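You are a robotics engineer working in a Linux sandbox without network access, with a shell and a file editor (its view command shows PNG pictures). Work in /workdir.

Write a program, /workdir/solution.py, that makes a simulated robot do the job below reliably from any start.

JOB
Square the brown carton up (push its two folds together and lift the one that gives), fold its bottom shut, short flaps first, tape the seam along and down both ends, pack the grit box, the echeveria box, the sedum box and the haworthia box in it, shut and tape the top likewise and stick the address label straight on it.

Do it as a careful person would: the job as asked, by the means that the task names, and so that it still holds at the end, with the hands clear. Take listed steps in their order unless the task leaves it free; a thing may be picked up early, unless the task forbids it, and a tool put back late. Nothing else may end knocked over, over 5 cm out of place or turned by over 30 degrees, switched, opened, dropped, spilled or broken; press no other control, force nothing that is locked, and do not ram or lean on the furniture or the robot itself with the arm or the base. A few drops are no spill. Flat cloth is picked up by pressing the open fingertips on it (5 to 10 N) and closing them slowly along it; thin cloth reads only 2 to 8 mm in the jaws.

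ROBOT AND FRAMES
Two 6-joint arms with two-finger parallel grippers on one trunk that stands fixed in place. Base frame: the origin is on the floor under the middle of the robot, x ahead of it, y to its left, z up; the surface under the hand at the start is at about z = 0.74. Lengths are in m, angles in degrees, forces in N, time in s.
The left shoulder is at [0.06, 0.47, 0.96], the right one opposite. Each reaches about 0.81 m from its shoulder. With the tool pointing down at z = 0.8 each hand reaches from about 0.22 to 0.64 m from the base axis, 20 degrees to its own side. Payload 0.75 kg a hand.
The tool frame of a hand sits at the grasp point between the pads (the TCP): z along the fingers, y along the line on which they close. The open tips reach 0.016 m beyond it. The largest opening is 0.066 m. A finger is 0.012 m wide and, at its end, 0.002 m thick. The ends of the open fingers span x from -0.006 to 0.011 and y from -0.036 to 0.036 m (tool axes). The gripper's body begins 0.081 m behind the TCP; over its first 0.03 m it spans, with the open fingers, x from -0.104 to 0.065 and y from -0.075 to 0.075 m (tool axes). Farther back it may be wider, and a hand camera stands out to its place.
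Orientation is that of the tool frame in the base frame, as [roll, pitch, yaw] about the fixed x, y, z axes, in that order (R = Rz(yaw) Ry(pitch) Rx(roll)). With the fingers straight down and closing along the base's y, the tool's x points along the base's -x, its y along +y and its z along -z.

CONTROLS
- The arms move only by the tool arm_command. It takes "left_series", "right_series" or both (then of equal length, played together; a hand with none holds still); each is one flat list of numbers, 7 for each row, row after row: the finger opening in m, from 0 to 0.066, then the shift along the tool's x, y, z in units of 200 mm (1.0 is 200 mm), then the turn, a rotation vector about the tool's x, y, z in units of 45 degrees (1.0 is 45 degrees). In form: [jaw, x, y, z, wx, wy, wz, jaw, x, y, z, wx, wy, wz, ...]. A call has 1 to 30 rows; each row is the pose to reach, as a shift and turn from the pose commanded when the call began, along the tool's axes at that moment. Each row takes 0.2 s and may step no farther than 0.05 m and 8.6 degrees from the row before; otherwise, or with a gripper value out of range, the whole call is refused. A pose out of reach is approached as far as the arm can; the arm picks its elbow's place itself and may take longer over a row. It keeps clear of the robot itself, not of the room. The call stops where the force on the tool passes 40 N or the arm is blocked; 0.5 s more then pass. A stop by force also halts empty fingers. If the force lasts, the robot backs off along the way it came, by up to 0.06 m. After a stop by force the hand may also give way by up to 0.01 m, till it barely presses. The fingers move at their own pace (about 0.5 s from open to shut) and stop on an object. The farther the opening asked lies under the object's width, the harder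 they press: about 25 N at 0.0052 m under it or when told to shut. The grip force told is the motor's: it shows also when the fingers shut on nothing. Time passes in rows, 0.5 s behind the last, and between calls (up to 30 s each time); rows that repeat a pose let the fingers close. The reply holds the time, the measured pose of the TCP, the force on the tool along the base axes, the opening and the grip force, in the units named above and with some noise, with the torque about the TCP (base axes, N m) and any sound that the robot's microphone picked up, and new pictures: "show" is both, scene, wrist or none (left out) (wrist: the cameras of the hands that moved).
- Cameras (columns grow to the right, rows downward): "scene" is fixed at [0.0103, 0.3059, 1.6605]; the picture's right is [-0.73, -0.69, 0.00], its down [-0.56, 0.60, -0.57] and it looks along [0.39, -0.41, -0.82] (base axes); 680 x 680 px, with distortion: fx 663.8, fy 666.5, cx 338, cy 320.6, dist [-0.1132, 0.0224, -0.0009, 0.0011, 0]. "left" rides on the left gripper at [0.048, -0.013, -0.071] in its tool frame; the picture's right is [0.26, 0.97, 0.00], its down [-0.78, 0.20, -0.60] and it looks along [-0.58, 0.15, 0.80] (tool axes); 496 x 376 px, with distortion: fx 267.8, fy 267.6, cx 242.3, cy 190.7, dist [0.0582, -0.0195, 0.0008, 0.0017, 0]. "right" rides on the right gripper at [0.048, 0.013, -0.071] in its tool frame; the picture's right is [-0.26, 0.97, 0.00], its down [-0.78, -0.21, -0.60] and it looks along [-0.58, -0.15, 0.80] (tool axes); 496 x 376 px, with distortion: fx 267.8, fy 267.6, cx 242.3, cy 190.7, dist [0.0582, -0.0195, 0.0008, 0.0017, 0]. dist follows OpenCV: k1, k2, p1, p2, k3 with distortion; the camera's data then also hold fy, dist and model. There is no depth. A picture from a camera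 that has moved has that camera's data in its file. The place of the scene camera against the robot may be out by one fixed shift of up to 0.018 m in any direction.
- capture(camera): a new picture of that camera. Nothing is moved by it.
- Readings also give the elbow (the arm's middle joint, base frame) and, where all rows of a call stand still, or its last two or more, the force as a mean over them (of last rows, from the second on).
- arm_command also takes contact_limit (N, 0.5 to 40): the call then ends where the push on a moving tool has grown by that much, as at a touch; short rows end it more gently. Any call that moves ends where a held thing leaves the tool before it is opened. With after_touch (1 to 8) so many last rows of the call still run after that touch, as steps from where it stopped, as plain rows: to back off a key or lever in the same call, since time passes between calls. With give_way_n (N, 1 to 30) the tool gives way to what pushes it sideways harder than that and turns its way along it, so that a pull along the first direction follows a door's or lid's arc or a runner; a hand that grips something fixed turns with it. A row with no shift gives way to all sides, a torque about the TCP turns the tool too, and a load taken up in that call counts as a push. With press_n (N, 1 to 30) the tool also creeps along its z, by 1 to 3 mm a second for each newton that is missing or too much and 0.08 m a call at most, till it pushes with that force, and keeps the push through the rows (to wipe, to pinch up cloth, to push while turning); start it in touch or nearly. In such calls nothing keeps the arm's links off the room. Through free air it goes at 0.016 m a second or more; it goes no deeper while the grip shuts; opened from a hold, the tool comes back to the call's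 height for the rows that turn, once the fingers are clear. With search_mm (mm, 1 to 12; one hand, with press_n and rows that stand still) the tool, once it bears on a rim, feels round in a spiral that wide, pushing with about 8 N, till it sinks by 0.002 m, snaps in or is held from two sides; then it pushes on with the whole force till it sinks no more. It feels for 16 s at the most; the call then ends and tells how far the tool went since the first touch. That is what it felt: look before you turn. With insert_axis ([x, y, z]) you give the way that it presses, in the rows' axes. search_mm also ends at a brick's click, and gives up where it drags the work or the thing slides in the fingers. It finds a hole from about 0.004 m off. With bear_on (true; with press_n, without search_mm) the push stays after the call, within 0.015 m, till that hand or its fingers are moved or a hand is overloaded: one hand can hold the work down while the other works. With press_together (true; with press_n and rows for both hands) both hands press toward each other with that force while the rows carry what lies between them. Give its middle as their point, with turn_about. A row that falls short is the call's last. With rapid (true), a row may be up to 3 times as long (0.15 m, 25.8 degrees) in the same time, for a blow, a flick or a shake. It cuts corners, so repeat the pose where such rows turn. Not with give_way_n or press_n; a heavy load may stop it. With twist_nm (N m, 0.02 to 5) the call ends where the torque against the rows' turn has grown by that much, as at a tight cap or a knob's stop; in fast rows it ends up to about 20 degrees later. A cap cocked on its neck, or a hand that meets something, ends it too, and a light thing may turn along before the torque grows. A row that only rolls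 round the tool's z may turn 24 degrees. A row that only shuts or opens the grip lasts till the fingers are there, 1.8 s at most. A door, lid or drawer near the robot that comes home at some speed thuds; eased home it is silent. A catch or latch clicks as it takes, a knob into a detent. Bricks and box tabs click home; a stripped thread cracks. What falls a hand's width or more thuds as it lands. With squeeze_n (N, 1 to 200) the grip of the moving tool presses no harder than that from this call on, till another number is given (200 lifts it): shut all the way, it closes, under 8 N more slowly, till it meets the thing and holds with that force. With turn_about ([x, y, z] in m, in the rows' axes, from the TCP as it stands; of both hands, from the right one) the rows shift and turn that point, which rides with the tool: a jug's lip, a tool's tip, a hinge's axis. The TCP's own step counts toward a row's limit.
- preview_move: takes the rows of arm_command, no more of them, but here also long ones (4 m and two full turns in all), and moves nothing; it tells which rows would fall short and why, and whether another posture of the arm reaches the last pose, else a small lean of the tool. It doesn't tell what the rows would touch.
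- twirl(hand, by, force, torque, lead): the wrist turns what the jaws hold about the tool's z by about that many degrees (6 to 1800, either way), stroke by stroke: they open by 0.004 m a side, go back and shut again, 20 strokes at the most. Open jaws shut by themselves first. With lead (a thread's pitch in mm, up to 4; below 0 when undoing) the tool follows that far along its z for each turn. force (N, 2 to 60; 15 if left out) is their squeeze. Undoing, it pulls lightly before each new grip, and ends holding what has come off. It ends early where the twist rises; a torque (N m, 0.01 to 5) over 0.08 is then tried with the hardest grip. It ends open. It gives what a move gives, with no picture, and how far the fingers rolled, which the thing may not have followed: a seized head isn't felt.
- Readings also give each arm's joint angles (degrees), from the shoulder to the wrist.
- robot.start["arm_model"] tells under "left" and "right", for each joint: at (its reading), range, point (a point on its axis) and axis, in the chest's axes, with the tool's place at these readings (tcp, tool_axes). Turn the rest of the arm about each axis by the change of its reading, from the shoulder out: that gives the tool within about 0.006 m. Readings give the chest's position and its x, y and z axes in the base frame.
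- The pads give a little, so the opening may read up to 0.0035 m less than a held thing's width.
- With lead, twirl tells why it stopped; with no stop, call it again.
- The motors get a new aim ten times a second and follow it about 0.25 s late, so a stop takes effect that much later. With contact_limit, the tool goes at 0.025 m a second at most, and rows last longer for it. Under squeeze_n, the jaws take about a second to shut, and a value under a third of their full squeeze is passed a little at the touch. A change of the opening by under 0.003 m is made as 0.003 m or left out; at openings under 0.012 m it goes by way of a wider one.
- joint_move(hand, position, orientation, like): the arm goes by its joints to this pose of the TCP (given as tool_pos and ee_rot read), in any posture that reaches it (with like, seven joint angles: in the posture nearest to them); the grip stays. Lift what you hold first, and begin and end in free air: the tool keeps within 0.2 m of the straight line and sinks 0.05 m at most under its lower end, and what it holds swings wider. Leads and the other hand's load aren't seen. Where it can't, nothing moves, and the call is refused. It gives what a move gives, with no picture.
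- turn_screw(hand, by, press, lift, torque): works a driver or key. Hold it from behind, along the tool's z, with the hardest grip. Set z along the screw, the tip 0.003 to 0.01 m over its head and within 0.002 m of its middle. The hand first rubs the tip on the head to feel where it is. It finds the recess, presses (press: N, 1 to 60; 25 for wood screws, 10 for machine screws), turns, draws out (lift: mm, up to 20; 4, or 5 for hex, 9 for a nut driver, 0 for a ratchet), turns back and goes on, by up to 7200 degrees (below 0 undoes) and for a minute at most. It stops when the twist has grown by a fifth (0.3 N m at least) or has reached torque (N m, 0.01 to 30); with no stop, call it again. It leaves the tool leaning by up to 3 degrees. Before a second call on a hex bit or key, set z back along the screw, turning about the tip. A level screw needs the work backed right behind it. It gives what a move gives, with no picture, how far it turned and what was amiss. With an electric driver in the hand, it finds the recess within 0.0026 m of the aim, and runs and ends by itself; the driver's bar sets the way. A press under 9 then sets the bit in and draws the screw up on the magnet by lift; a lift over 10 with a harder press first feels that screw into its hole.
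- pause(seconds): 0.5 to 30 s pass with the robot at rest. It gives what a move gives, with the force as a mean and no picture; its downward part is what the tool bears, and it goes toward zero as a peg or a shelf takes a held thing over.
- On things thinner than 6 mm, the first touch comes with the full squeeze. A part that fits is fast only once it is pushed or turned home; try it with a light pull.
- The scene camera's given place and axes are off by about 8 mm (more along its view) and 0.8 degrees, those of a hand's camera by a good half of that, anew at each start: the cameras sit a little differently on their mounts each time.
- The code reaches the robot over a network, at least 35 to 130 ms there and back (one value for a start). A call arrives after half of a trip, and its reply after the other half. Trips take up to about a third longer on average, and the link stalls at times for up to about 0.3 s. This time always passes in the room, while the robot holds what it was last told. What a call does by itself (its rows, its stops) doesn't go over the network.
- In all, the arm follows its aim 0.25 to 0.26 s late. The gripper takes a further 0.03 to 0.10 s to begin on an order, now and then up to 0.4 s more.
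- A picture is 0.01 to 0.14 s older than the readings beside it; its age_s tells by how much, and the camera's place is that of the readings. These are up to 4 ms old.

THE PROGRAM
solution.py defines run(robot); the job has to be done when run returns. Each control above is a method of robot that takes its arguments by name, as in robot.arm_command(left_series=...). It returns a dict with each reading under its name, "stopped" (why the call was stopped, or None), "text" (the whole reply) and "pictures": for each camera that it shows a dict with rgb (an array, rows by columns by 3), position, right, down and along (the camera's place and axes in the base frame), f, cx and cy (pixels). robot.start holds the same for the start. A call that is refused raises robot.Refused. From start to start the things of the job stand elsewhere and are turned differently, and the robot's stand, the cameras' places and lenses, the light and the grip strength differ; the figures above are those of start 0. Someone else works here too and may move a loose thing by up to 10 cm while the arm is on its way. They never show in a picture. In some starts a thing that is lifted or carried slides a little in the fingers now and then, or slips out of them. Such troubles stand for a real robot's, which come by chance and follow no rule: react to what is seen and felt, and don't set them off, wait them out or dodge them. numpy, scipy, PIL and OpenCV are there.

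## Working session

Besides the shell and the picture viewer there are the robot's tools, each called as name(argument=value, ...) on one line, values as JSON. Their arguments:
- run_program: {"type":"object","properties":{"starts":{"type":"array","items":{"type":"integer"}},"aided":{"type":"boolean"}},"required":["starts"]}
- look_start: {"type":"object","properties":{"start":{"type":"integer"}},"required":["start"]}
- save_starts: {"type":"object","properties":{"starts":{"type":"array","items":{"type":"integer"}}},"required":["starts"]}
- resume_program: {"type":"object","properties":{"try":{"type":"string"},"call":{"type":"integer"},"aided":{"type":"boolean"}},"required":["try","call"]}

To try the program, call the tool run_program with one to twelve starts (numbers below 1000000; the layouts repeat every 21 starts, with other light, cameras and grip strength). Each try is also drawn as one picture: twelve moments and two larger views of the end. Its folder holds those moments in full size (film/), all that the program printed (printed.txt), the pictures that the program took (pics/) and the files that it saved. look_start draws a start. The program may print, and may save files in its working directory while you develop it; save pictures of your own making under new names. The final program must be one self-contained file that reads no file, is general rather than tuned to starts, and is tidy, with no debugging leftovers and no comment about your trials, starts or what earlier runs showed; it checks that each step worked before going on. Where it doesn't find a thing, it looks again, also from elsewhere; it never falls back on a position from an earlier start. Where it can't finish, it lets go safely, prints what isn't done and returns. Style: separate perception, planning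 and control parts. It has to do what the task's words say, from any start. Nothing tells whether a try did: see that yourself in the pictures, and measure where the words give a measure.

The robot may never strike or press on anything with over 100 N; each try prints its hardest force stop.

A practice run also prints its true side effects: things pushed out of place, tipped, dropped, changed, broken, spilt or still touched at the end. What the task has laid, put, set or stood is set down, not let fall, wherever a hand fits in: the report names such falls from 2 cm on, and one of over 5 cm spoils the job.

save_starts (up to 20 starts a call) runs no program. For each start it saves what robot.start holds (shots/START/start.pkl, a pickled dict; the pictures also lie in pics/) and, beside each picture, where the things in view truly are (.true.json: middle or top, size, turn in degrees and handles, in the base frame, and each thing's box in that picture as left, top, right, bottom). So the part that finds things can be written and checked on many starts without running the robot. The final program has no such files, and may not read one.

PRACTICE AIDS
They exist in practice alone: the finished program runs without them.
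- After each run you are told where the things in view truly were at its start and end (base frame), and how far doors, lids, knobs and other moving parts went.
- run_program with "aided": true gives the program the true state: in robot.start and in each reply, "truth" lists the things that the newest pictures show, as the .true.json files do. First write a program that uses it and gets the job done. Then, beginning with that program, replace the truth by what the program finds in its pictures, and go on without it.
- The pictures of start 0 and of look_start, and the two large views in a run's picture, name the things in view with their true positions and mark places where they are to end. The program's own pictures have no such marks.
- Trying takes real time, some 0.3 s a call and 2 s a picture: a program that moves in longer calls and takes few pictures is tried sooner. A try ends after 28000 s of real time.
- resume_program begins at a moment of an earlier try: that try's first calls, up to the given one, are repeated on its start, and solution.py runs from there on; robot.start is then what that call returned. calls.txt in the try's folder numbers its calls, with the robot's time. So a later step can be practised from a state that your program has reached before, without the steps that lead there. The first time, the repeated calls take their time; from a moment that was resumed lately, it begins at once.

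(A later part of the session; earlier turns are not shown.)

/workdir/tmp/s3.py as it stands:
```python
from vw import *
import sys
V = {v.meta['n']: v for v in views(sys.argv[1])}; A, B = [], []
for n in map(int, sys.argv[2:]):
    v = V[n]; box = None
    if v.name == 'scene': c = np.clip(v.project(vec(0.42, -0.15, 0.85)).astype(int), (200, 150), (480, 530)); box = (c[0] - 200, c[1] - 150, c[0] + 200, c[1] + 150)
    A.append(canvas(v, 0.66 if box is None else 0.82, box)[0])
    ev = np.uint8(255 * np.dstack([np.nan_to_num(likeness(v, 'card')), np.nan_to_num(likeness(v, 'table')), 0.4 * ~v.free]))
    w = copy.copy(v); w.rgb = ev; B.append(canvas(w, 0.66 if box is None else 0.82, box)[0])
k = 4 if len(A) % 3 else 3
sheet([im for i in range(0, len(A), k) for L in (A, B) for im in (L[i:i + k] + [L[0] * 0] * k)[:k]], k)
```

```bash
cd /workdir; cat lg; grep -v "^[0-9]* \(take_box\|put_box\|let_go\)" runs/072_start0/log.txt | sed -n 1,60p | cut -c1-200
```

```text
#!/bin/sh
# lg RUN [from] [to] : compact log
awk -v a=${2:-0} -v b=${3:-99999} '($1+0>=a && $1+0<=b) || !/^[0-9]/' /workdir/runs/$1*/log.txt | grep -v "^  \|^Trace" | sed -E 's/ Z\[-?0\.0 -?0\.0 -?1\.0\]//; s/ [0-9.]+s$//; s/(b|f|l|r)(b|t)f=/\1/g; s/ +/ /g; s/fold_//; s/_flaps//' | cut -c1-170
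0 == 0 find the things t=0
136    see flat find survey 26 [453 -211] -58.3 sure 1.78 
136    see gun find survey 26 [523 -518] 22.5 sure 1.79 err [-4 0] 0
136    find_label [631 81] -107.8 sure 1.73 true [[0.637, 0.081, 0.815], -108.0] 7.9s
136    see label find survey 26 [631 81] -107.8 sure 1.73 err [-6 0] 0
136    see haworthia find survey 26 [526 115] 96.8 sure 1.82 err [-5 -1] 1
136    see sedum find survey 26 [326 281] 103.9 sure 1.85 err [-6 -2] -0
136    see echeveria find survey 26 [396 87] 153.0 sure 1.62 err [-5 0] 0
136    see grit find survey 26 [441 252] 59.6 sure 1.78 err [-6 -1] 1
136 == 1 square the carton up t=143
136    squaring_place [414 -147] -58.3 -> [420 -140] -68.0 0.2s
136    best_transfer left Grasp(turn=0, lean=0, tilt=0, offset=np.float64(-0.0)) to [350 170] 180.0 0.2s
141    see echeveria refit approach 1 [397 86] 153.4 sure 1.34 err [-4 -1] 0
146    MOVED echeveria box [0.4, 0.086, 0.76] -27.0 -> [0.401, 0.085, 0.832] -27.0 tilt 0 since 145 hand 0.09
148    MOVED echeveria box [0.401, 0.085, 0.832] -27.0 -> [0.355, 0.17, 0.833] -1.0 tilt 0 since 147 hand 0.10
151    MOVED echeveria box [0.355, 0.17, 0.833] 0.0 -> [0.356, 0.169, 0.76] 0.0 tilt 0 since 150 hand 0.06
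156    squaring_place [414 -147] -58.3 -> [420 -140] -68.0 0.1s
165    see flat refit flat_has_stayed 3 [455 -210] -57.2 sure 1.77 
167 place_flat R e[-1 1 0] F[0 0 2] w66 | [456 -210 746] -58 Z[0.9 0.5 0.0] bbf=0 fbf=0 lbf=0 lw=2 rbf=0?
169 place_flat R e[1 0 5] F[2 0 2] w66 | [456 -209 746] -59 Z[0.9 0.5 -0.0] bbf=0 fbf=0 lbf=0 lw=2 rbf=0?
171 place_flat R e[1 -1 -1] F[0 0 -4] w66 | [456 -209 746] -59 Z[0.9 0.5 -0.0] bbf=0 fbf=0 lbf=0 lw=2 rbf=0?
181    see flat find search 3 [454 -212] -57.9 sure 1.74 
181    squaring_place [414 -148] -57.9 -> [420 -140] -68.0 0.1s
190    see flat refit flat_has_stayed 3 [456 -210] -57.2 sure 1.77 
192 place_flat R e[1 0 2] F[0 1 1] w66 | [456 -209 746] -59 Z[0.9 0.5 -0.0] bbf=0 fbf=0 lbf=0 lw=2 rbf=0?
194 place_flat R e[3 -4 4] F[2 -1 4] w66 | [457 -209 746] -59 Z[0.9 0.5 -0.0] bbf=0 fbf=0 lbf=0 lw=2 rbf=0?
196 place_flat R e[-1 0 -3] F[0 1 -4] w66 | [457 -209 746] -59 Z[0.9 0.5 -0.0] bbf=0 fbf=0 lbf=0 lw=2 rbf=0?
206    see flat find search 3 [454 -212] -58.1 sure 1.74 
206    squaring_place [414 -148] -58.1 -> [420 -140] -68.0 0.1s
215    see flat refit flat_has_stayed 3 [457 -210] -57.4 sure 1.77 
217 place_flat R e[1 1 2] F[1 0 2] w66 | [457 -209 746] -59 Z[0.9 0.5 -0.0] bbf=0 fbf=0 lbf=0 lw=2 rbf=0?
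219 place_flat R e[3 -2 5] F[4 1 3] w66 | [457 -208 746] -59 Z[0.9 0.5 -0.0] bbf=0 fbf=0 lbf=0 lw=2 rbf=0?
221 place_flat R e[-1 1 -1] F[1 0 -2] w66 | [457 -208 746] -59 Z[0.9 0.5 -0.0] bbf=0 fbf=0 lbf=0 lw=2 rbf=0?
231    see flat find search 3 [454 -212] -58.1 sure 1.74 
231    squaring_place [414 -148] -58.1 -> [420 -140] -68.0 0.1s
240    see flat refit flat_has_stayed 3 [457 -210] -57.4 sure 1.77 
242 place_flat R e[2 1 4] F[1 0 1] w66 | [457 -208 746] -59 Z[0.9 0.5 -0.0] bbf=0 fbf=0 lbf=0 lw=2 rbf=0?
244 place_flat R e[4 -3 5] F[2 -1 5] w66 | [457 -208 746] -59 Z[0.9 0.5 -0.0] bbf=0 fbf=0 lbf=0 lw=2 rbf=0?
246 place_flat R e[1 0 -2] F[1 0 -3] w66 | [457 -208 746] -59 Z[0.9 0.5 -0.0] bbf=0 fbf=0 lbf=0 lw=2 rbf=0?
256    see flat find search 3 [455 -212] -58.1 sure 1.74 
256    squaring_place [415 -148] -58.1 -> [420 -140] -68.0 0.1s
265    see flat refit flat_has_stayed 3 [456 -210] -57.4 sure 1.77 
267 place_flat R e[2 2 4] F[0 0 2] w66 | [457 -208 746] -59 Z[0.9 0.5 -0.0] bbf=0 fbf=0 lbf=0 lw=2 rbf=0?
269 place_flat R e[4 -2 5] F[2 -1 2] w66 | [457 -208 746] -59 Z[0.9 0.5 -0.0] bbf=0 fbf=0 lbf=0 lw=2 rbf=0?
271 place_flat R e[0 0 -3] F[0 -1 -3] w66 | [457 -208 746] -59 Z[0.9 0.5 -0.0] bbf=0 fbf=0 lbf=0 lw=2 rbf=0?
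281    see flat find search 3 [454 -211] -58.3 sure 1.74 
281    squaring_place [414 -147] -58.3 -> [420 -140] -68.0 0.1s
290    see flat refit flat_has_stayed 3 [455 -209] -57.6 sure 1.77 
292 place_flat R e[1 1 2] F[-2 -1 2] w66 | [457 -208 746] -59 Z[0.9 0.5 -0.0] bbf=0 fbf=0 lbf=0 lw=2 rbf=0?
294 place_flat R e[3 -2 5] F[3 0 2] w66 | [457 -208 746] -59 Z[0.9 0.5 -0.0] bbf=0 fbf=0 lbf=0 lw=2 rbf=0?
296 place_flat R e[0 1 -1] F[1 0 -3] w66 | [456 -208 746] -59 Z[0.9 0.5 -0.0] bbf=0 fbf=0 lbf=0 lw=2 rbf=0?
306    see flat find search 3 [454 -211] -58.3 sure 1.74 
306    squaring_place [414 -147] -58.3 -> [420 -140] -68.0 0.1s
315    see flat refit flat_has_stayed 3 [455 -209] -57.6 sure 1.77 
317 place_flat R e[0 0 2] F[1 1 1] w66 | [456 -208 746] -59 Z[0.9 0.5 -0.0] bbf=0 fbf=0 lbf=0 lw=2 rbf=0?
319 place_flat R e[3 -2 5] F[2 0 4] w66 | [456 -208 746] -59 Z[0.9 0.5 -0.0] bbf=0 fbf=0 lbf=0 lw=2 rbf=0?
321 place_flat R e[-1 0 -1] F[1 0 -4] w66 | [456 -208 746] -59 Z[0.9 0.5 -0.0] bbf=0 fbf=0 lbf=0 lw=2 rbf=0?
331    see flat find search 3 [453 -211] -58.3 sure 1.74 
331    squaring_place [414 -147] -58.3 -> [420 -140] -68.0 0.1s
340    see flat refit flat_has_stayed 3 [456 -209] -57.4 sure 1.77 
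```

```bash
cd /workdir && cat src/3b_plans.py
```

```text
# ----------------------------------------------------------------------------
# Planning: the hands' ways through each step
# ----------------------------------------------------------------------------

SURVEY = {
    "left": [(50, 40, 60, -20, 110, 45), (50, 35, 65, -25, 45, 90), (50, 30, 85, -75, 25, 30),
             (70, -5, 115, -55, 65, -45), (75, 25, 95, -70, 90, -115), (35, 25, 65, -15, 95, -95),
             (-15, -20, 150, -110, -70, -155), (50, -15, 140, 0, 20, 90),
             (55, 35, 70, 140, -45, 95)],
    "right": [(65, 35, 55, -10, 90, 0), (60, 45, 55, -60, 85, 30), (35, 45, 65, 70, 60, 50),
              (60, 40, 55, 120, -75, 50), (25, -10, 145, 145, 20, -20), (-20, 15, 95, 75, 75, 0),
              (20, 5, 105, -15, 25, 5), (65, 0, 125, -125, 20, -70), (40, 40, 55, -145, -55, 140)]}
OVERVIEWS = [("right", 0.46, -0.22, 20, 60, 0.38), ("right", 0.5, -0.48, 45, 55, 0.36),
             ("right", 0.46, -0.55, -10, 65, 0.35), ("left", 0.46, -0.1, -45, 50, 0.42),
             ("left", 0.5, 0.14, -25, 65, 0.36), ("left", 0.38, 0.28, -15, 70, 0.36)]
PARKED = {"left": vec(-5, -20, 105, 0, 85, -5), "right": vec(-5, -20, 105, 0, 85, -5)}
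BACKDROP = [Block(vec(0.89, -0.18, 0.86), ry(28), vec(0.2, 0.52, 0.38)),
            Block(vec(1.05, 0, 1), np.eye(3), vec(0.2, 2, 2))]
WORK_PLACE = Block(vec(0.405, -0.155, TABLE), rz(-48), np.zeros(3))
WORK_AREA = [Block(WORK_PLACE.centre, WORK_PLACE.R, vec(0.25, 0.22, 0.2)),
             Block(vec(0.29, -0.01, TABLE), np.eye(3), vec(0.12, 0.12, 0.2))]
GUN_CENTRE, GUN_WEIGHT, GUN_GIVE = vec(0.03, 0, 0), 3.8, 6.3
SPREAD_FLAPS = (0, -25, 0, -40)
END = {"left": -1, "right": 1}


def viewpoint(target, azimuth, dip, distance, off=46):
    """A pose that shows the target to the hand's camera, `off` the line of the fingers."""
    R = aim(azimuth, 90 - off - dip)
    return Goal(target - distance * aim(azimuth, 90 - dip)[:, 2] - R @ vec(0.048, 0, -0.071),
                R, OPEN)


def best_viewpoint(hand, target, aside, room):
    """A pose from which the hand sees the target against the table; None if there is none."""
    toward = heading(target - SHOULDER[hand])
    goals = (viewpoint(target, toward + SIDE[hand] * (aside + turn), dip, distance, 24)
             for turn in (0, 20, -25) for dip in (55, 45, 65, 35) for distance in (0.42, 0.35))
    return next((goal for goal in goals if merit(hand, [goal], room) >= 1), None)


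def easiest(hand, ways):
    return max(ways, key=lambda way: best_posture(hand, way)[1])


def goals_of(legs, hand):
    """A motion is a list of legs; each holds a speed and the goals of the hands that move."""
    return [goal for leg in legs for goal in leg.get(hand, [])]


def lower_wall(flat):
    """The middle of the long wall that the flat carton lies on."""
    return Block(flat.at(-WIDTH / 2, 0, -FLAT[2] / 2), flat.R, np.zeros(3))


def squaring_lane(flat):
    """The room that the carton and the left hand take up while it is squared."""
    return Block(flat.at(-0.06, 0, 0), flat.R, vec(0.49, 0.26, 0.2))


def slide_track(flat, place):
    return [standing_at(pose, FLAT) for pose in np.linspace(pose_of(flat), pose_of(place), 4)[1:]]


def clash(blocks, others, margin):
    return any(block.distance(other.lattice(0.02)).min() < margin
               for block in blocks for other in others)


def squaring_place(flat, fixtures, boxes):
    """The flat carton's best place for squaring: in both hands' reach, clear of the fixtures,
    near to where it lies, and with few boxes to be put aside. None if there is none."""
    def cost(place):
        x, y, yaw = pose_of(lower_wall(place))
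        shift = norm(place.centre - flat.centre) + abs(place.yaw - flat.yaw) / 700
        awkward = max(0, abs(x - 0.425) - 0.02) + max(0, abs(y + 0.15) - 0.04)
        awkward += max(0, abs(yaw + 80) - 12) / 500
        return (shift + 0.02 * (shift > 0) + 5 * awkward
                + 0.05 * sum(clash([squaring_lane(place)], [box], 0) for box in boxes))

    def is_clear(place):
        base, room = lower_wall(place), Room(fixtures)
        leaning = Carton("lying", pose_of(base) - 0.075 * base.R[:, 0], 45).plates()
        return (not clash(slide_track(flat, place), fixtures, 0.004 * (place is not flat))
                and not clash(leaning + [standing_at(pose_of(base), vec(0.27, FLAT[1], 0.15))],
                              fixtures, 0.004)
                and all(merit(hand, [goal.shifted(0.016 * UP) for goal in way], room, True) > 0.5
                        for hand, way in (("left", [fold_stop(base)]),
                                          ("right", [fold_pusher(base, 0.278, 0, 0)]))))

    places = [standing_at((*(vec(x, y, 0) + rz(yaw)[:, 0] * WIDTH / 2)[:2], yaw), FLAT)
              for x, y, yaw in grid_points(np.arange(0.405, 0.47, 0.015),
                                           np.arange(-0.2, -0.07, 0.015), range(-98, -59, 6))]
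    return next(filter(is_clear, sorted([flat] + places, key=cost)), None)


def sliding_legs(flat, place):
    """The open right fingertips pressing on the flat carton and drawing it to its place."""
    def way(lean, roll, across):
        def on(block, force):
            return touch_goal(block.at(0.012, across, 0.002), UP,
                              aim(block.yaw + 90, lean, roll), force, OPEN)

        return [on(flat, 0).shifted(0.08 * UP), on(flat, 0).shifted(0.015 * UP), on(flat, 0),
                on(flat, 8), on(place, 8), on(place, 0), on(place, 0).shifted(0.08 * UP)]

    goals = max((way(*how) for how in ((0, 0, 0), (8, 0, 0), (10, 0, -0.03), (20, 0, -0.035))),
                key=lambda way: min(best_posture("right", way)[1], 15))
    return [dict(right=goals[:2], speed=0.1), dict(right=goals[2:6], speed=0.03, spin=12),
            dict(right=goals[6:], speed=0.1)]


def fold_stop(base, force=0.0, jaw=0.0037):
    """The left fingers on the table as a stop for the left fold. They stand so far apart
    that the upper one meets the fold between its two layers, where a push opens it best."""
    return tip_goal(base.at(-0.114, 0, 0.002), aim(base.yaw, 35, -90), jaw,
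                    0.8 * force * base.R[:, 0] - 8 * UP)


def fold_pusher(base, x, z, force, lean=8, down=0):
    return tip_goal(base.at(x, 0, z), aim(base.yaw + 180, lean, 90), 0.0,
                    -force * base.R[:, 0] - down * UP)


def fold_lifter(base, angle, most=15):
    """The right fingers leading the right fold round its arc."""
    force = np.interp(angle, (12, 28, 40, 55), (most, 10, 5, 3))
    lean = np.interp(angle, (78, 90), (8, -24))
    low = np.interp(angle, (6, 60, 78), (0.003, 0.004, 0.022))
    overhang = 21 - lean
    return fold_pusher(base, 0.114 + 0.147 * cos(angle) + low * sin(overhang),
                       0.002 + 0.147 * sin(angle) - low * cos(overhang), force, lean)


def pushing_legs(base, jaw):
    """Both hands coming down beside the flat carton and pushing its folds together."""
    left = replace(base, centre=base.at(-0.007, 0, 0))
    stop, beside = fold_stop(left, 0, jaw), fold_pusher(base, 0.278, 0.001, 0, down=4)
    return [dict(speed=0.08, left=[stop.shifted(rise * UP) for rise in (0.08, 0.012)],
                 right=[beside.shifted(rise * UP) for rise in (0.08, 0.012)]),
            dict(speed=0.02, left=[stop], right=[beside]),
            dict(speed=0.015, left=[fold_stop(left, force, jaw) for force in (0, 6, 11)],
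                 right=[fold_pusher(left, 0.266, 0.001, 0, down=2),
                        fold_pusher(left, 0.262, 0.002, 6), fold_pusher(left, 0.261, 0.004, 11)])]


def lifting_leg(base, jaw, angles, most=15):
    lift = [fold_lifter(base, angle, most) for angle in angles]
    return dict(speed=0.025, left=[fold_stop(base, norm(goal.push), jaw) for goal in lift], right=lift)


def overbending_way(base, start, most):
    """The right fingers leaning the opened carton far past square, since its creases spring back."""
    return [fold_lifter(base, angle) for angle in np.linspace(start, most, 7)]


def standing_ways(rim, place):
    """The ways into the lying carton's near mouth, and on to stand it with that mouth up."""
    tube = Block(rim.at(0, 0, -HEIGHT / 2), rim.R, vec(LENGTH + 0.005, WIDTH + 0.006, FLAT[1]))
    turn = wrap(place.yaw - tube.yaw)

    def pinch(tube, roll, jaw, back=0.0, tilt=0):
        return tip_goal(tube.at(0, WIDTH / 2, HEIGHT / 2 - 0.017 + back),
                        tube.R @ rx(-tilt) @ aim(0, 0, roll), jaw)

    def on_the_way(t, lift):
        moved = Block(tube.centre + (place.centre - tube.centre) * t,
                      rz(turn * t) @ tube.R @ rx(-90 * t), tube.size)
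        moved.centre[2] += TABLE + lift - moved.corners()[:, 2].min()
        return moved

    def ways(roll):
        return ([pinch(tube, roll, 0.05, 0.105, 25).shifted(0.08 * UP),
                 pinch(tube, roll, 0.05, 0.105, 25), pinch(tube, roll, 0.05, 0.05, 15),
                 pinch(tube, roll, 0.03, 0.02), pinch(tube, roll, 0.03)],
                [pinch(on_the_way(t, 0.015), roll, 0.0) for t in np.linspace(0, 1, 13)]
                + [pinch(on_the_way(1, 0), roll, 0.0)])

    enter, carry = max(map(ways, (0, 180)), key=lambda w: best_posture("right", w[0] + w[1])[1])
    down = carry[-1]
    leave = [Goal(down.p + UP * rise, turned(place.R[:, 1] * lean) @ down.R, 0.03)
             for rise, lean in ((0.02, 0), (0.105, 15))]
    return enter, carry, leave


def short_flap_way(rim, hand, most):
    """From outside a short flap, with it far into the carton, and back out."""
    end = END[hand]

    def at(angle, roll, away=0.0):
        reach = np.interp(angle, (0, 80), (0.062, 0.04))
        normal = rim.way(end * cos(angle), 0, sin(angle))
        point = rim.at(end * (0.1065 - reach * sin(angle)), 0, reach * cos(angle))
        return touch_goal(point + normal * (CARD + away), normal,
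                          aim(rim.yaw + 90 + 90 * end, np.interp(angle, (45, 110), (35, 18)), roll),
                          0 if away else np.interp(angle, (0, 45), (0, 6)))

    def way(roll):
        return ([at(0, roll, 0.025).shifted(rim.way(0.04 * end, 0, 0.04)), at(0, roll, 0.025)]
                + [at(angle, roll) for angle in np.linspace(0, most, 10)]
                + [at(75, roll, 0.01), at(60, roll, 0.02),
                   at(60, roll, 0.02).shifted(rim.way(0.06 * end, 0, 0.05))])

    return easiest(hand, map(way, (90, -90)))


def wedge_way(rim):
    """The open right fingers going down between the short flaps, to keep both under the rim."""
    def way(twist):
        down = touch_goal(rim.at(0, -0.032, -0.018), UP, aim(rim.yaw - 90 + twist, 0), 0, OPEN)
        return [down.shifted(0.115 * UP), down.shifted(0.04 * UP), down]

    return easiest("right", map(way, (-20, 20)))


def flap_pinch(rim, angle, jaw, back=0.0):
    """The left fingers round the far long flap's end, with that flap at the given angle."""
    R = rim.R @ rx(angle)
    goal = tip_goal(rim.at(0, WIDTH / 2 - CARD / 2, 0) + R @ vec(-0.088 - back, 0, 0.052),
                    R @ aim(0, 75), jaw)
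    return goal if jaw else replace(goal, push=-3 * UP, twist=rim.way(min(angle / 130, 0.3), 0, 0))


def against(pinch, pusher):
    """The pinch, bracing the carton against the other hand's level push."""
    force = -pusher.push * vec(1, 1, 0)
    return replace(pinch, push=pinch.push + force,
                   twist=pinch.twist + np.cross(pusher.tip - pinch.tip, force) * UP)


def near_flap_way(rim, start):
    """From outside the near long flap, with it down flat, and back out."""
    def at(angle, roll, away=0.0):
        reach = np.interp(angle, (-40, 0, 90), (0.055, 0.062, 0.05))
        normal = rim.way(0, -cos(angle), sin(angle))
        point = rim.at(np.interp(angle, (45, 80), (-0.035, 0.035)),
                       reach * sin(angle) - WIDTH / 2 + CARD, reach * cos(angle))
        return touch_goal(point + normal * (CARD + away), normal, aim(rim.yaw + 90, 25, roll),
                          0 if away else np.interp(angle - start, (0, 25), (0, 5)))

    outside = at(start, 90).shifted(rim.way(0, -0.04, 0))
    return ([outside.shifted(0.07 * UP), outside]
            + [at(angle, 90) for angle in np.linspace(start, 90, 2 + int((90 - start) / 12))]
            + [at(90, 90).shifted(rim.way(0.02, -0.03, 0.06))])


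def seam_press_way(rim):
    """The open left fingers laying both long flaps flat, near the left end."""
    down = touch_goal(rim.at(-0.065, 0, CARD), UP, aim(rim.yaw, 45), 12, OPEN)
    return [down.shifted(rim.way(0, 0.02, 0.1)), down.shifted(rim.way(0, 0.02, 0.06)),
            down.shifted(0.01 * UP, push=-4 * UP), down]


def steady_way(rim):
    """The left fingers bearing on the far long flap, clear of the gun's way."""
    down = touch_goal(rim.at(-0.05, 0.052, CARD), UP, aim(rim.yaw - 48, 55), 15)
    return [down.shifted(0.03 * UP), down.shifted(0.01 * UP), down]


def gun_grip(gun):
    return Goal(gun.at(*GUN_GRIP), aim(gun.yaw, 48, 180), 0.045)


def gripped_gun():
    """The gun in the tool's axes, as that grip should leave it."""
    R = aim(0, 53, 180).T
    return Block(-R @ GUN_GRIP, R, GUN)


def carrying(held, place):
    """The goal that puts a thing, given in the tool's axes, at its place."""
    R = place.R @ held.R.T
    return Goal(place.centre - R @ held.centre, R, 0.0)


def gun_lift(grip):
    """The way from a grip on the lying gun up over it.
    The grip is turned a little where the wrist could not take it."""
    def posture(turn, rise=0.0):
        q = inverse("right", grip.p + rise * UP, rz(turn) @ grip.R)
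        if q is None:
            raise Failure("the tape gun is out of reach")
        return q

    turn = max((0, 3, -3, 6, -6), key=lambda turn: min(joint_margin(posture(turn)), 8,
                                                       posture(turn, 0.015)[4]))
    low, raised = posture(turn), posture(turn, 0.015)
    return joint_way("right", [low, raised, raised - 10 * SHOULDER_LIFT], grip.jaw)


def gun_goal(held, rim, x, z, pitch, push=(0, 0)):
    """The goal that puts the held gun's roller at x and z from the rim's middle. A positive
    pitch leans the handle to the left end. The gun rocks in the fingers as on a spring."""
    axes = rim.R @ ry(-pitch) @ frame(vec(0, -1, 0), vec(1, 0, 0))
    push = rim.way(push[0], 0, push[1])
    torque = -(np.cross(GUN_CENTRE - GUN_GRIP, GUN_WEIGHT * axes[2])
               + np.cross(ROLLER - GUN_GRIP, push @ axes))
    rocked = held.R @ rz(GUN_GIVE * torque[2])
    R = axes @ rocked.T
    return Goal(rim.at(x, 0, z) - R @ (held.at(*GUN_GRIP) + rocked @ (ROLLER - GUN_GRIP)), R, 0.0, push)


def gun_way(held, rim, *stations):
    """Goals through stations of (x, z, pitch, push along x, push along z)."""
    stations = np.array([station + (0,) * (5 - len(station)) for station in stations], float)
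    rows = [stations[0]]
    for a, b in zip(stations, stations[1:]):
        rows += list(np.linspace(a, b, 2 + int(abs(b[2] - a[2]) / 7))[1:])
    return [gun_goal(held, rim, *row[:3], row[3:]) for row in rows]


WALL, TOP = 0.1255, 0.0155
TAPING = {
    "bring": [(0.16, 0.05, 0), (0.19, 0.02, -8), (0.16, -0.05, -45)],
    "start": [(WALL, -0.05, -45), (WALL, -0.047, -45, -5)],
    "climb": [(WALL, -0.04, -45, -5, 1), (WALL, 0, -40, -5, 1), (WALL, 0.024, -24, -4, 1),
              (0.102, 0.028, -10), (0.1, 0.028, 10), (0.1, TOP, 15), (0.098, TOP, 15, 0, -6)],
    "first half": [(0.098, TOP, 15, 0, -6), (0.09, TOP, 15, -1.5, -6), (0.02, TOP, 5, -1.5, -6)],
    "second half": [(0.02, TOP, 5, -1.5, -6), (-0.095, TOP, 45, -1.5, -6), (-0.14, TOP, 55, -1.5, -4),
                    (-0.14, -0.002, 58), (-WALL, -0.002, 58), (-WALL, -0.008, 58, 5)],
    "descend": [(-WALL, -0.013, 58, 5, -1), (-WALL, -0.052, 58, 5, -1), (-WALL, -0.052, 58, 5)],
    "cut": [(-WALL, -0.052, 58, 5), (-WALL, -0.052, 40, 4), (-WALL - 0.003, -0.05, 30, 4)],
    "cut deeper": [(-WALL - 0.003, -0.05, 30, 4), (-WALL - 0.008, -0.052, 18, 5)],
    "leave": [(-0.16, -0.04, 30), (-0.165, 0.05, 30), (-0.15, 0.11, 30), (-0.05, 0.09, 10)]}


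def shifting_way(hand, pose, place, room):
    """The shut fingers on an end wall, sliding the carton to its place against the other hand."""
    def way(twist, lean, roll):
        def at(pose, away=0.0):
            carton = standing_at(pose, vec(LENGTH, WIDTH, HEIGHT))
            return touch_goal(carton.at(END[hand] * (LENGTH / 2 + CARD + away), 0, 0.005),
                              carton.way(END[hand], 0, 0),
                              aim(carton.yaw + 90 + 90 * END[hand] + twist, lean, roll), 0 if away else 6)

        return [at(pose, 0.03).shifted(0.05 * UP), at(pose, 0.012), at(pose), at(place),
                at(place, 0.012), at(place, 0.03).shifted(0.05 * UP)]

    return max((way(*how) for how in itertools.product((0, -30, 30), (55, 45), (0, 180))),
               key=lambda way: merit(hand, way, room))


def end_viewpoint(rim, room):
    """A pose from which the right hand sees the right end wall; None if there is none."""
    goals = (viewpoint(rim.at(LENGTH / 2, 0, -0.03), rim.yaw + turn, dip, distance, 24)
             for dip in (40, 52) for turn in (145, 130) for distance in (0.3, 0.24))
    return next((goal for goal in goals if merit("right", [goal], room) >= 1), None)


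def turning_ways(rim, place):
    """The ways of both hands to clamp the carton's end walls, turn it over and set it down.
    The open left fingers roll it and the shut right ones are its pivot. The left ones hold
    only while they are nearly square to the wall, so it is first slid to where the wrist has room."""
    start, home = rim.at(0, 0, -0.06), place.at(0, 0, 0.063)
    aside, high, low = (place.at(0.065, 0, z) for z in (start[2] - TABLE, 0.18, 0.063))

    def clamp(centre, yaw, roll, lean, away=0.0):
        along = rz(yaw)[:, 0]
        reach, force = LENGTH / 2 + CARD + away, 0 if away else 9
        return (touch_goal(centre - reach * along, -along,
                           rz(yaw) @ ry(lean) @ rx(roll) @ aim(0, 90), force, OPEN),
                touch_goal(centre + reach * along, along, aim(yaw + 150, 55), force))

    steps = {"near": [clamp(start + 0.04 * UP, rim.yaw, -180, 45, 0.025),
                      clamp(start, rim.yaw, -180, 40, 0.008)],
             "clamp": [clamp(start, rim.yaw, -180, 40)],
             "lift": [clamp(aside, place.yaw, -180, 30), clamp(aside, place.yaw, -180, 11),
                      clamp(high, place.yaw, -180, 0)],
             "roll": [clamp(high, place.yaw, roll, 0) for roll in range(-165, 1, 15)],
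             "lower": [clamp(low + rise * UP, place.yaw, 0, lean)
                       for rise, lean in ((0.06, 6), (0.012, 11))],
             "down": [clamp(low - 0.002 * UP, place.yaw, 0, 11)],
             "slide": [clamp(centre - 0.002 * UP, place.yaw, 0, 35) for centre in (low, home)],
             "leave": [clamp(home, place.yaw, 0, 35, 0.008),
                       clamp(home + 0.06 * UP, place.yaw, 0, 40, 0.025)]}
    return {name: dict(zip(HANDS, map(list, zip(*pairs)))) for name, pairs in steps.items()}


def spreading_way(rim, hand):
    """From inside a long flap, with it outward and down, and back up."""
    side, most = -END[hand], 45 if hand == "left" else 72
    R = aim(rim.yaw + 5, 45, 30) if hand == "left" else aim(rim.yaw + 180, 20, -90)

    def at(angle, away=0.0):
        normal = rim.way(0, -side * cos(angle), sin(angle))
        reach = np.interp(angle, (0, 60), (0.062, 0.052))
        point = rim.at(0.015, side * (WIDTH / 2 + reach * sin(angle)), reach * cos(angle))
        return touch_goal(point + normal * (CARD / 2 + away), normal, R,
                          0 if away else np.interp(angle, (0, 24), (0, 6)))

    return ([at(0, 0.016).shifted(0.05 * UP), at(0, 0.016)]
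            + [at(angle) for angle in np.linspace(0, most, 7)]
            + [at(0.4 * most, 0.01), at(0.4 * most, 0.01).shifted(0.06 * UP)])


LABEL_SIDE, LABEL_BITE = 0.035, 0.013


def label_ways(label, rim, roll):
    """The left hand's ways to pinch the label's free end, peel it off, and lay it on a flap."""
    R = aim(label.yaw + 90, 76, roll)

    def at_feeder(back, rise, jaw):
        return tip_goal(label.at(0, LABEL_BITE - 0.05 - back, rise), R, jaw)

    def at_carton(back, rise, dip, jaw=0.0):
        return tip_goal(rim.at(LABEL_BITE - 0.05 - back, LABEL_SIDE, CARD + rise),
                        aim(rim.yaw, 90 - dip, roll), jaw)

    return {"enter": [at_feeder(0.05, 0.03, 0.035), at_feeder(0.03, 0.002, 0.035),
                      at_feeder(0, 0.001, 0.035)],
            "peel": [at_feeder(0.004, 0.015, 0.0), at_feeder(0.025, 0.045, 0.0),
                     at_feeder(0.07, 0.11, 0.0)],
            "bring": [at_carton(0, 0.085, 8)],
            "lay": [at_carton(-0.002, 0.035, 8), at_carton(0, 0.007, 22)],
            "leave": [at_carton(0, 0.008, 24, 0.008), at_carton(0.03, 0.012, 24, 0.008),
                      at_carton(0.07, 0.06, 24, 0.008)]}


def label_press(rim, x, jaw, force=5.0, rise=0.0):
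    """The right fingertips on the label."""
    return touch_goal(rim.at(x, LABEL_SIDE, CARD + rise), UP, aim(rim.yaw + 180, 25),
                      0 if rise else force, jaw)
```

```bash
cd /workdir && awk '$1>=130 && $1<=330' runs/072_start8/log.txt | grep -v "take_box\|put_box\|let_go" | sed -E 's/ Z\[[^]]*\]//; s/ [0-9.]+s$//; s/(b|f|l|r)(b|t)f=/\1/g; s/ +/ /g' | cut -c1-150
```

```text
137 see flat find survey 26 [481 -179] -89.4 sure 1.52 
137 see gun find survey 26 [522 -503] 10.5 sure 1.52 err [3 3] 0
137 find_label [627 124] -90.0 sure 1.62 true [[0.628, 0.12, 0.815], -90.0]
137 see label find survey 26 [627 124] -90.0 sure 1.62 err [-1 4] -0
137 see haworthia find survey 26 [478 92] 76.9 sure 1.62 err [-1 3] -0
137 see sedum find survey 26 [378 204] 7.5 sure 1.61 err [-1 3] 0
137 see echeveria find survey 26 [350 88] 132.4 sure 1.59 err [1 2] 0
137 see grit find survey 26 [547 223] 83.6 sure 1.49 err [-1 4] 1
137 == 1 square the carton up t=152
137 squaring_place [480 -104] -89.4 -> [435 -110] -86.0
137 best_transfer left Grasp(turn=180, lean=0, tilt=0, offset=np.float64(-0.0)) to [440 290] 135.0
142 see echeveria refit approach 1 [347 90] 130.9 sure 0.99 err [-2 3] -1
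151 see echeveria find search 3 [348 89] 131.6 sure 1.53 err [-1 2] -0
160 MOVED echeveria box [0.349, 0.087, 0.76] -49.0 -> [0.348, 0.088, 0.832] -49.0 tilt 0 since 159 hand 0.09
162 MOVED echeveria box [0.349, 0.088, 0.833] -49.0 -> [0.443, 0.288, 0.833] -44.0 tilt 0 since 161 hand 0.22
165 MOVED echeveria box [0.442, 0.289, 0.833] -44.0 -> [0.444, 0.288, 0.76] -45.0 tilt 0 since 164 hand 0.06
170 squaring_place [480 -104] -89.4 -> [435 -110] -86.0
170 best_transfer left Grasp(turn=0, lean=-10, tilt=0, offset=np.int64(0)) to [350 350] 60.0
174 see haworthia refit approach 1 [478 92] 76.9 sure 1.57 err [0 3] -0
179 MOVED haworthia box [0.478, 0.089, 0.76] -103.0 -> [0.48, 0.097, 0.832] -104.0 tilt 0 since 178 hand 0.09
181 MOVED haworthia box [0.48, 0.097, 0.832] -104.0 -> [0.47, 0.191, 0.838] -109.0 tilt 0 since 180 hand 0.10
182 MOVED haworthia box [0.47, 0.191, 0.838] -109.0 -> [0.427, 0.279, 0.839] -115.0 tilt 0 since 181 hand 0.10
183 MOVED haworthia box [0.427, 0.279, 0.839] -115.0 -> [0.357, 0.354, 0.832] -120.0 tilt 0 since 182 hand 0.11
186 MOVED haworthia box [0.356, 0.354, 0.832] -121.0 -> [0.352, 0.349, 0.76] -120.0 tilt 0 since 185 hand 0.06
191 squaring_place [480 -104] -89.4 -> [435 -110] -86.0
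200 see flat refit flat_has_stayed 3 [484 -178] -88.7 sure 1.21 
202 place_flat R e[0 4 2] F[-1 1 2] w66 | [480 -180 746] -90 b0 f0 l0 lw=2 r0
204 place_flat R e[6 0 6] F[4 1 2] w66 | [446 -189 746] -88 b0 f0 l0 lw=2 r0
206 place_flat R e[-1 0 -2] F[0 1 -2] w66 | [446 -189 746] -88 b0 f0 l0 lw=2 r0
211 MOVED brown carton [0.48, -0.105, 0.742] -90.0 -> [0.443, -0.114, 0.742] -88.0 tilt 0 since 198 hand 0.14
216 see flat find search 3 [447 -188] -87.0 sure 1.06 
216 squaring_place [443 -113] -87.0 -> [443 -113] -87.0
226 see flat refit flat_has_stayed 3 [458 -288] -85.9 sure 1.13 
237 see flat find search 3 [447 -188] -87.0 sure 1.53 
237 squaring_place [443 -113] -87.0 -> [443 -113] -87.0
247 see flat refit flat_has_stayed 3 [456 -254] -86.2 sure 1.14 
258 see flat find search 3 [447 -188] -87.0 sure 1.56 
258 squaring_place [443 -113] -87.0 -> [443 -113] -87.0
268 see flat refit flat_has_stayed 3 [458 -286] -86.2 sure 1.24 
279 see flat find search 3 [447 -188] -87.0 sure 1.39 
279 squaring_place [443 -113] -87.0 -> [443 -113] -87.0
289 see flat refit flat_has_stayed 3 [455 -246] -86.4 sure 1.13 
300 see flat find search 3 [447 -188] -87.0 sure 1.67 
300 !! Could not square the carton up: the flat carton does not open.
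313 see flat find search 3 [447 -188] -87.0 sure 1.28 
313 squaring_place [443 -113] -87.0 -> [443 -113] -87.0
323 see flat refit flat_has_stayed 3 [458 -294] -85.5 sure 1.08 
```

```bash
cd /workdir && cat src/2d_finding.py && ./py tmp/s3.py 072_start8 224 225 226
```

```text
# ----------------------------------------------------------------------------
# Perception: finding the things
#
# Each finder returns the thing and its sureness, which is over 1 where it truly shows.
# ----------------------------------------------------------------------------

def find_table(views):
    """The table, by its near, left and right edges."""
    def edge(steps, points):
        shown = seen_mean(view.sample(likeness(view, "table"), points) for view in views)
        return steps[np.argmax(np.cumsum(np.percentile(shown, 70, axis=1) - 0.35))]

    xs, ys = np.arange(0.4, 0.15, -0.005), np.arange(0.2, 0.9, 0.005)
    near = edge(xs, grid_points(xs, np.linspace(-0.6, 0.3, 60), [TABLE]).reshape(len(xs), -1, 3))
    left, right = (side * edge(ys, grid_points(side * ys, np.linspace(0.36, 0.66, 30), [TABLE])
                               [:, [1, 0, 2]].reshape(len(ys), -1, 3)) for side in (1, -1))
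    return Block(vec(near + 0.35, (left + right) / 2, TABLE - 0.5), np.eye(3),
                 vec(0.7, left - right, 1))


def fit_top(views, size, poses, weights=1.0):
    """The pose near one of these at which a block's top face shows best, and its contrast."""
    pose = poses[np.argmax(edge_contrast(views, size, poses, 0.005) * weights)]
    for reach in (0.003, 0.0015):
        pose = climb(lambda pose: edge_contrast(views, size, pose, reach)[0], pose,
                     (reach, reach, 1000 * reach), 2)
    return pose, edge_contrast(views, size, pose, 0.003, 0.2)[0]


def find_box(views, poses, colour, size):
    """Glare may bleach a box, so white counts a little for every colour."""
    inside = Block(size[2] * 0.55 * UP, np.eye(3), size * vec(0.75, 0.6, 0.6)).lattice(0.03)
    body = Block(size[2] / 2 * UP, np.eye(3), size - 0.006).lattice(0.03)

    def fit(poses, shares):
        near = facing(views, standing_at(poses[0], size).centre)
        solid = 1 - colour_share(near, "table", poses, body)
        pose, contrast = fit_top(near, size, poses, (shares + 0.5) * solid ** 2)
        shown = {c: colour_share(near, c, pose, body)[0] for c in BOX_COLOURS.values()}
        rival = max(shown[c] for c in shown if c not in (colour, "white"))
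        lead = (0.14 if colour == "white" else shown[colour]) - rival
        return standing_at(pose, size), contrast / 0.39 * np.clip(1 + 4 * lead, 0.3, 1.15), lead

    shares = colour_share(views, colour, poses, inside) + colour_share(views, "white", poses, inside) / 4
    return max((fit(*peak) for peak in peaks(poses, shares, 4)),
               key=lambda found: min(found[1], 1.3) + found[2])[:2]


def find_label(views, poses, height):
    """The white label at this height; on its dark feeder, its y points away from its free end."""
    white = grid_points((-0.027, 0.027), (-0.044, -0.01, 0.025), [height])
    dark = grid_points((-0.048, 0.048), (0, 0.035, 0.07), [height])
    shares = colour_share(views, "white", poses, white) - sum(
        colour_share(views, colour, poses, dark) for colour in ("white", "table"))
    poses, shares = leading(poses, shares, 1500)
    views = facing(views, vec(*poses[0][:2], TABLE + height))
    pose, contrast = fit_top(views, vec(*LABEL[:2], height), poses, np.maximum(shares, 0) + 0.1)
    return Block(vec(*pose[:2], TABLE + height), rz(pose[2]), LABEL), contrast / 0.38


class CardCover:
    """How well a set of blocks covers the card, bare or taped, that some views show."""

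    def __init__(self, views):
        self.views = views
        self.evidence = [
            np.nan_to_num(1.3 * np.maximum(likeness(view, "card"), 0.5 * likeness(view, "orange"))
                          - 0.7 * likeness(view, "table") - 0.3) for view in views]

    def masks(self, blocks):
        solids = [block.corners() for block in blocks]
        return [silhouette(view, solids) for view in self.views]

    def score(self, blocks):
        return sum(map(total, self.evidence, self.masks(blocks)))

    def sureness(self, blocks):
        area = sum(np.count_nonzero(mask & view.free)
                   for mask, view in zip(self.masks(blocks), self.views))
        return self.score(blocks) / (0.55 * area + 1000)


def find_flat(views, poses):
    inside = grid_points(np.linspace(-0.17, 0.17, 5), np.linspace(-0.11, 0.11, 4), [FLAT[2]])
    starts = leading(poses, colour_share(views, "card", poses, inside), 20)[0]
    cover = CardCover(facing(views, vec(*starts[0][:2], TABLE)))
    x, y, yaw = best_of(lambda pose: cover.score([standing_at(pose, FLAT)]), starts, (0.008, 0.008, 3))
    flat = standing_at((x, y, wrap(yaw + 80, 180) - 80), FLAT)
    return flat, cover.sureness([flat])


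def find_carton(views, carton, rigid=False):
    """The opened carton, within a hand's width of where it is thought to be.
    Its flaps are taken to stand as they are thought to, unless the views speak against it."""
    def shaped(values):
        return replace(carton, pose=values[:3], skew=values[3], flaps=tuple(np.minimum(values[4:], 90)))

    def score(values):
        return cover.score(shaped(values).plates()) - 6 * np.abs(values[4:] - carton.flaps).sum()

    cover, shape = CardCover(views), np.r_[carton.skew, carton.flaps]
    centred = replace(carton, pose=np.zeros(3)).plates()
    inside = np.vstack([plate.lattice(0.12) for plate in centred]) * vec(0.9, 0.9, 1) - TABLE * UP
    poses = poses_round(carton.pose, 0.12, 0.015, carton.pose[2] + np.arange(-30, 31, 10))
    poses = [carton.pose, *leading(poses, colour_share(views, "card", poses, inside), 20)[0]]
    values = np.r_[best_of(lambda pose: score(np.r_[pose, shape]), poses, (0.006, 0.006, 3)), shape]
    if not rigid:
        for k in range(4, 8):
            values = max((np.r_[values[:k], angle, values[k + 1:]]
                          for angle in (values[k], *range(-60, 91, 15))), key=score)
        values = climb(score, values, (0.006, 0.006, 3, 4, 8, 8, 8, 8))
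    return shaped(values), cover.sureness(shaped(values).plates())


def tape_share(views, rim, end=0, depths=(0.012, 0.02, 0.028, 0.036)):
    """The share of the seam, or of these depths on an end wall, that shows tape in some view:
    a band that is less blue than the card beside it. None if too little of it shows."""
    across = (-0.052, -0.042, -0.008, 0, 0.008, 0.042, 0.052)
    spots = (grid_points([end * (LENGTH + CARD) / 2], across, -vec(*depths)) if end else
             grid_points(np.linspace(-0.095, 0.095, 12), across, [CARD]))
    spots = rim.centre + spots[np.argsort(spots[:, 1], kind="stable")].reshape(7, -1, 3) @ rim.R.T
    normal, steps = rim.way(end, 0, not end), np.full(spots.shape[1], math.nan)
    for view in views:
        if unit(view.p - spots[3, 0]) @ normal > 0.2:
            blue = view.sample(view.colours, spots)[..., 1]
            steps = np.fmax(steps, np.fmax(blue[:2].mean(0), blue[5:].mean(0)) - blue[2:5].mean(0))
    shown = steps[np.isfinite(steps)]
    return float(np.mean(shown > 0.17)) if 2 * len(shown) >= len(steps) else None


def box_share(views, name, place):
    """How much of a box's top shows in its colour, in the view that shows it best."""
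    top = place.at(0, 0, place.size[2] / 2) + grid_points(
        np.linspace(-0.03, 0.03, 7), np.linspace(-0.016, 0.016, 5), [0]) @ place.R.T
    return max(np.nan_to_num(view.sample(np.maximum(likeness(view, BOX_COLOURS[name]),
                                                    likeness(view, "white")), top)).mean()
               for view in views)


def fit_gun(views, model, starts, steps):
    """The gun of the model whose red and orange parts best cover such pixels."""
    evidence = [[np.nan_to_num(likeness(view, colour) - 0.4) for colour in ("red", "orange")]
                for view in views]

    def masks(gun, view):
        hub, handle, *tape = (gun.centre + part @ gun.R.T
                              for part in (GUN_HUB, GUN_HANDLE, GUN_ROLL, *GUN_TAPE))
        red = silhouette(view, [handle, hub] if (view.p - hub[0]) @ gun.R[:, 2] > 0 else [handle])
        return red, cv2.subtract(silhouette(view, tape), red)

    def score(values):
        return sum(sum(map(total, images, masks(model(values), view)))
                   for images, view in zip(evidence, views))

    values = best_of(score, starts, steps)
    area = sum(np.count_nonzero(sum(masks(model(values), view)) & view.free) for view in views)
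    return model(values), score(values) / (0.25 * area + 200)


def find_gun(views, poses):
    red = np.vstack([grid_points(np.linspace(-0.145, -0.045, 5), [-0.017], [0.04]),
                     vec(0.037, 0.009, 0.053) + 0.026 * RING[::6]])
    start = poses[np.argmax(colour_share(views, "red", poses, red))]
    return fit_gun(facing(views, vec(*start[:2], TABLE + GUN[2]), 4),
                   lambda pose: standing_at(pose, GUN), [start], (0.006, 0.006, 4))


def find_held_gun(views, tool, held):
    """The gun in the tool's axes; between flat fingers it can only shift, and droop."""
    def model(values):
        R = held.R @ ry(values[3])
        shift = np.clip(values[:3], (-0.04, -0.005, -0.05), (0.04, 0.005, 0.05))
        centre = held.at(*shift) + (held.R - R) @ vec(0.07, 0, 0)
        return Block(tool.p + tool.R @ centre, tool.R @ R, GUN)

    starts = [vec(0, 0, -0.116 * sin(droop), droop) for droop in range(-15, 16, 5)]
    gun, sureness = fit_gun(views, model, starts, (0.004, 0.003, 0.004, 3))
    return Block((gun.centre - tool.p) @ tool.R, tool.R.T @ gun.R, GUN), sureness


class Scene:
    """What is known of the table and of the things on it."""
    GRIDS = {"flat": (0.015, 180, 7.5), "gun": (0.012, 360, 7.5), "label": (0.008, 360, 10)}

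    def __init__(self):
        self.table = None
        self.things = {}
        self.carton = None

    def blocks(self, *without):
        blocks = [block for name, block in self.things.items() if name not in without]
        if "label" in self.things and "feeder" not in without:
            blocks.append(feeder_of(self.things["label"]))
        if self.carton and "carton" not in without:
            blocks += self.carton.plates()
        return blocks

    def search(self, name, views, poses):
        if name == "flat":
            return find_flat(views, poses)
        if name == "gun":
            return find_gun(views, poses)
        if name == "label":
            return find_label(views, poses, FEEDER[2])
        size = self.things[name].size if name in self.things else BOX_SIZES[name]
        return find_box(views, poses, BOX_COLOURS[name], size)

    def find(self, name, views, reach=None):
        """Search the free table for a thing, or only so far round its last place."""
        step, period, turn = self.GRIDS.get(name, (0.008, 180, 15))
        centre = self.things[name].centre if reach else vec(0.5, -0.15)
        places = poses_round(centre, reach or 0.68, step, [TABLE - 0.1])
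        places = places[(self.table.distance(places) < 0) & (places[:, 0] < 0.72)]
        for block in self.blocks(name, "feeder" if name == "label" else name):
            places = places[block.distance(places * vec(1, 1, 0) + block.centre[2] * UP) > 0.012]
        yaws = np.arange(0, period, turn)
        poses = np.c_[np.repeat(places[:, :2], len(yaws), 0), np.tile(yaws, len(places))]
        block, sureness = self.search(name, views, poses) if len(poses) else (None, 0)
        if sureness > 1:
            self.things[name] = block
        return sureness > 1

    def refit(self, name, views):
        """The thing close to its known place, and its sureness."""
        known = self.things[name]
        return self.search(name, views, poses_round(known.centre, 0.012, 0.004,
                                                    known.yaw + np.arange(-12, 13, 6)))

    def uncluttered(self, views):
        """The views without the carton, which may hide other things."""
        solids = [plate.corners() for plate in self.carton.plates()] if self.carton else []
        return [view.without(silhouette(view, solids) > 0) for view in views]

    def update(self, views):
        """Search anew for what no longer shows where it was."""
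        views = self.uncluttered(views)
        for name, known in self.things.items():
            shown = sum(np.isfinite(view.sample(view.colours, known.corners())[:, 0]) for view in views)
            if shown.min() > 0 and name != "flat":
                block, sureness = self.refit(name, views)
                if sureness < 1.1:
                    self.find(name, views, 0.13)
                elif not is_near(pose_of(block), pose_of(known), 0.005, 5):
                    self.things[name] = block
```

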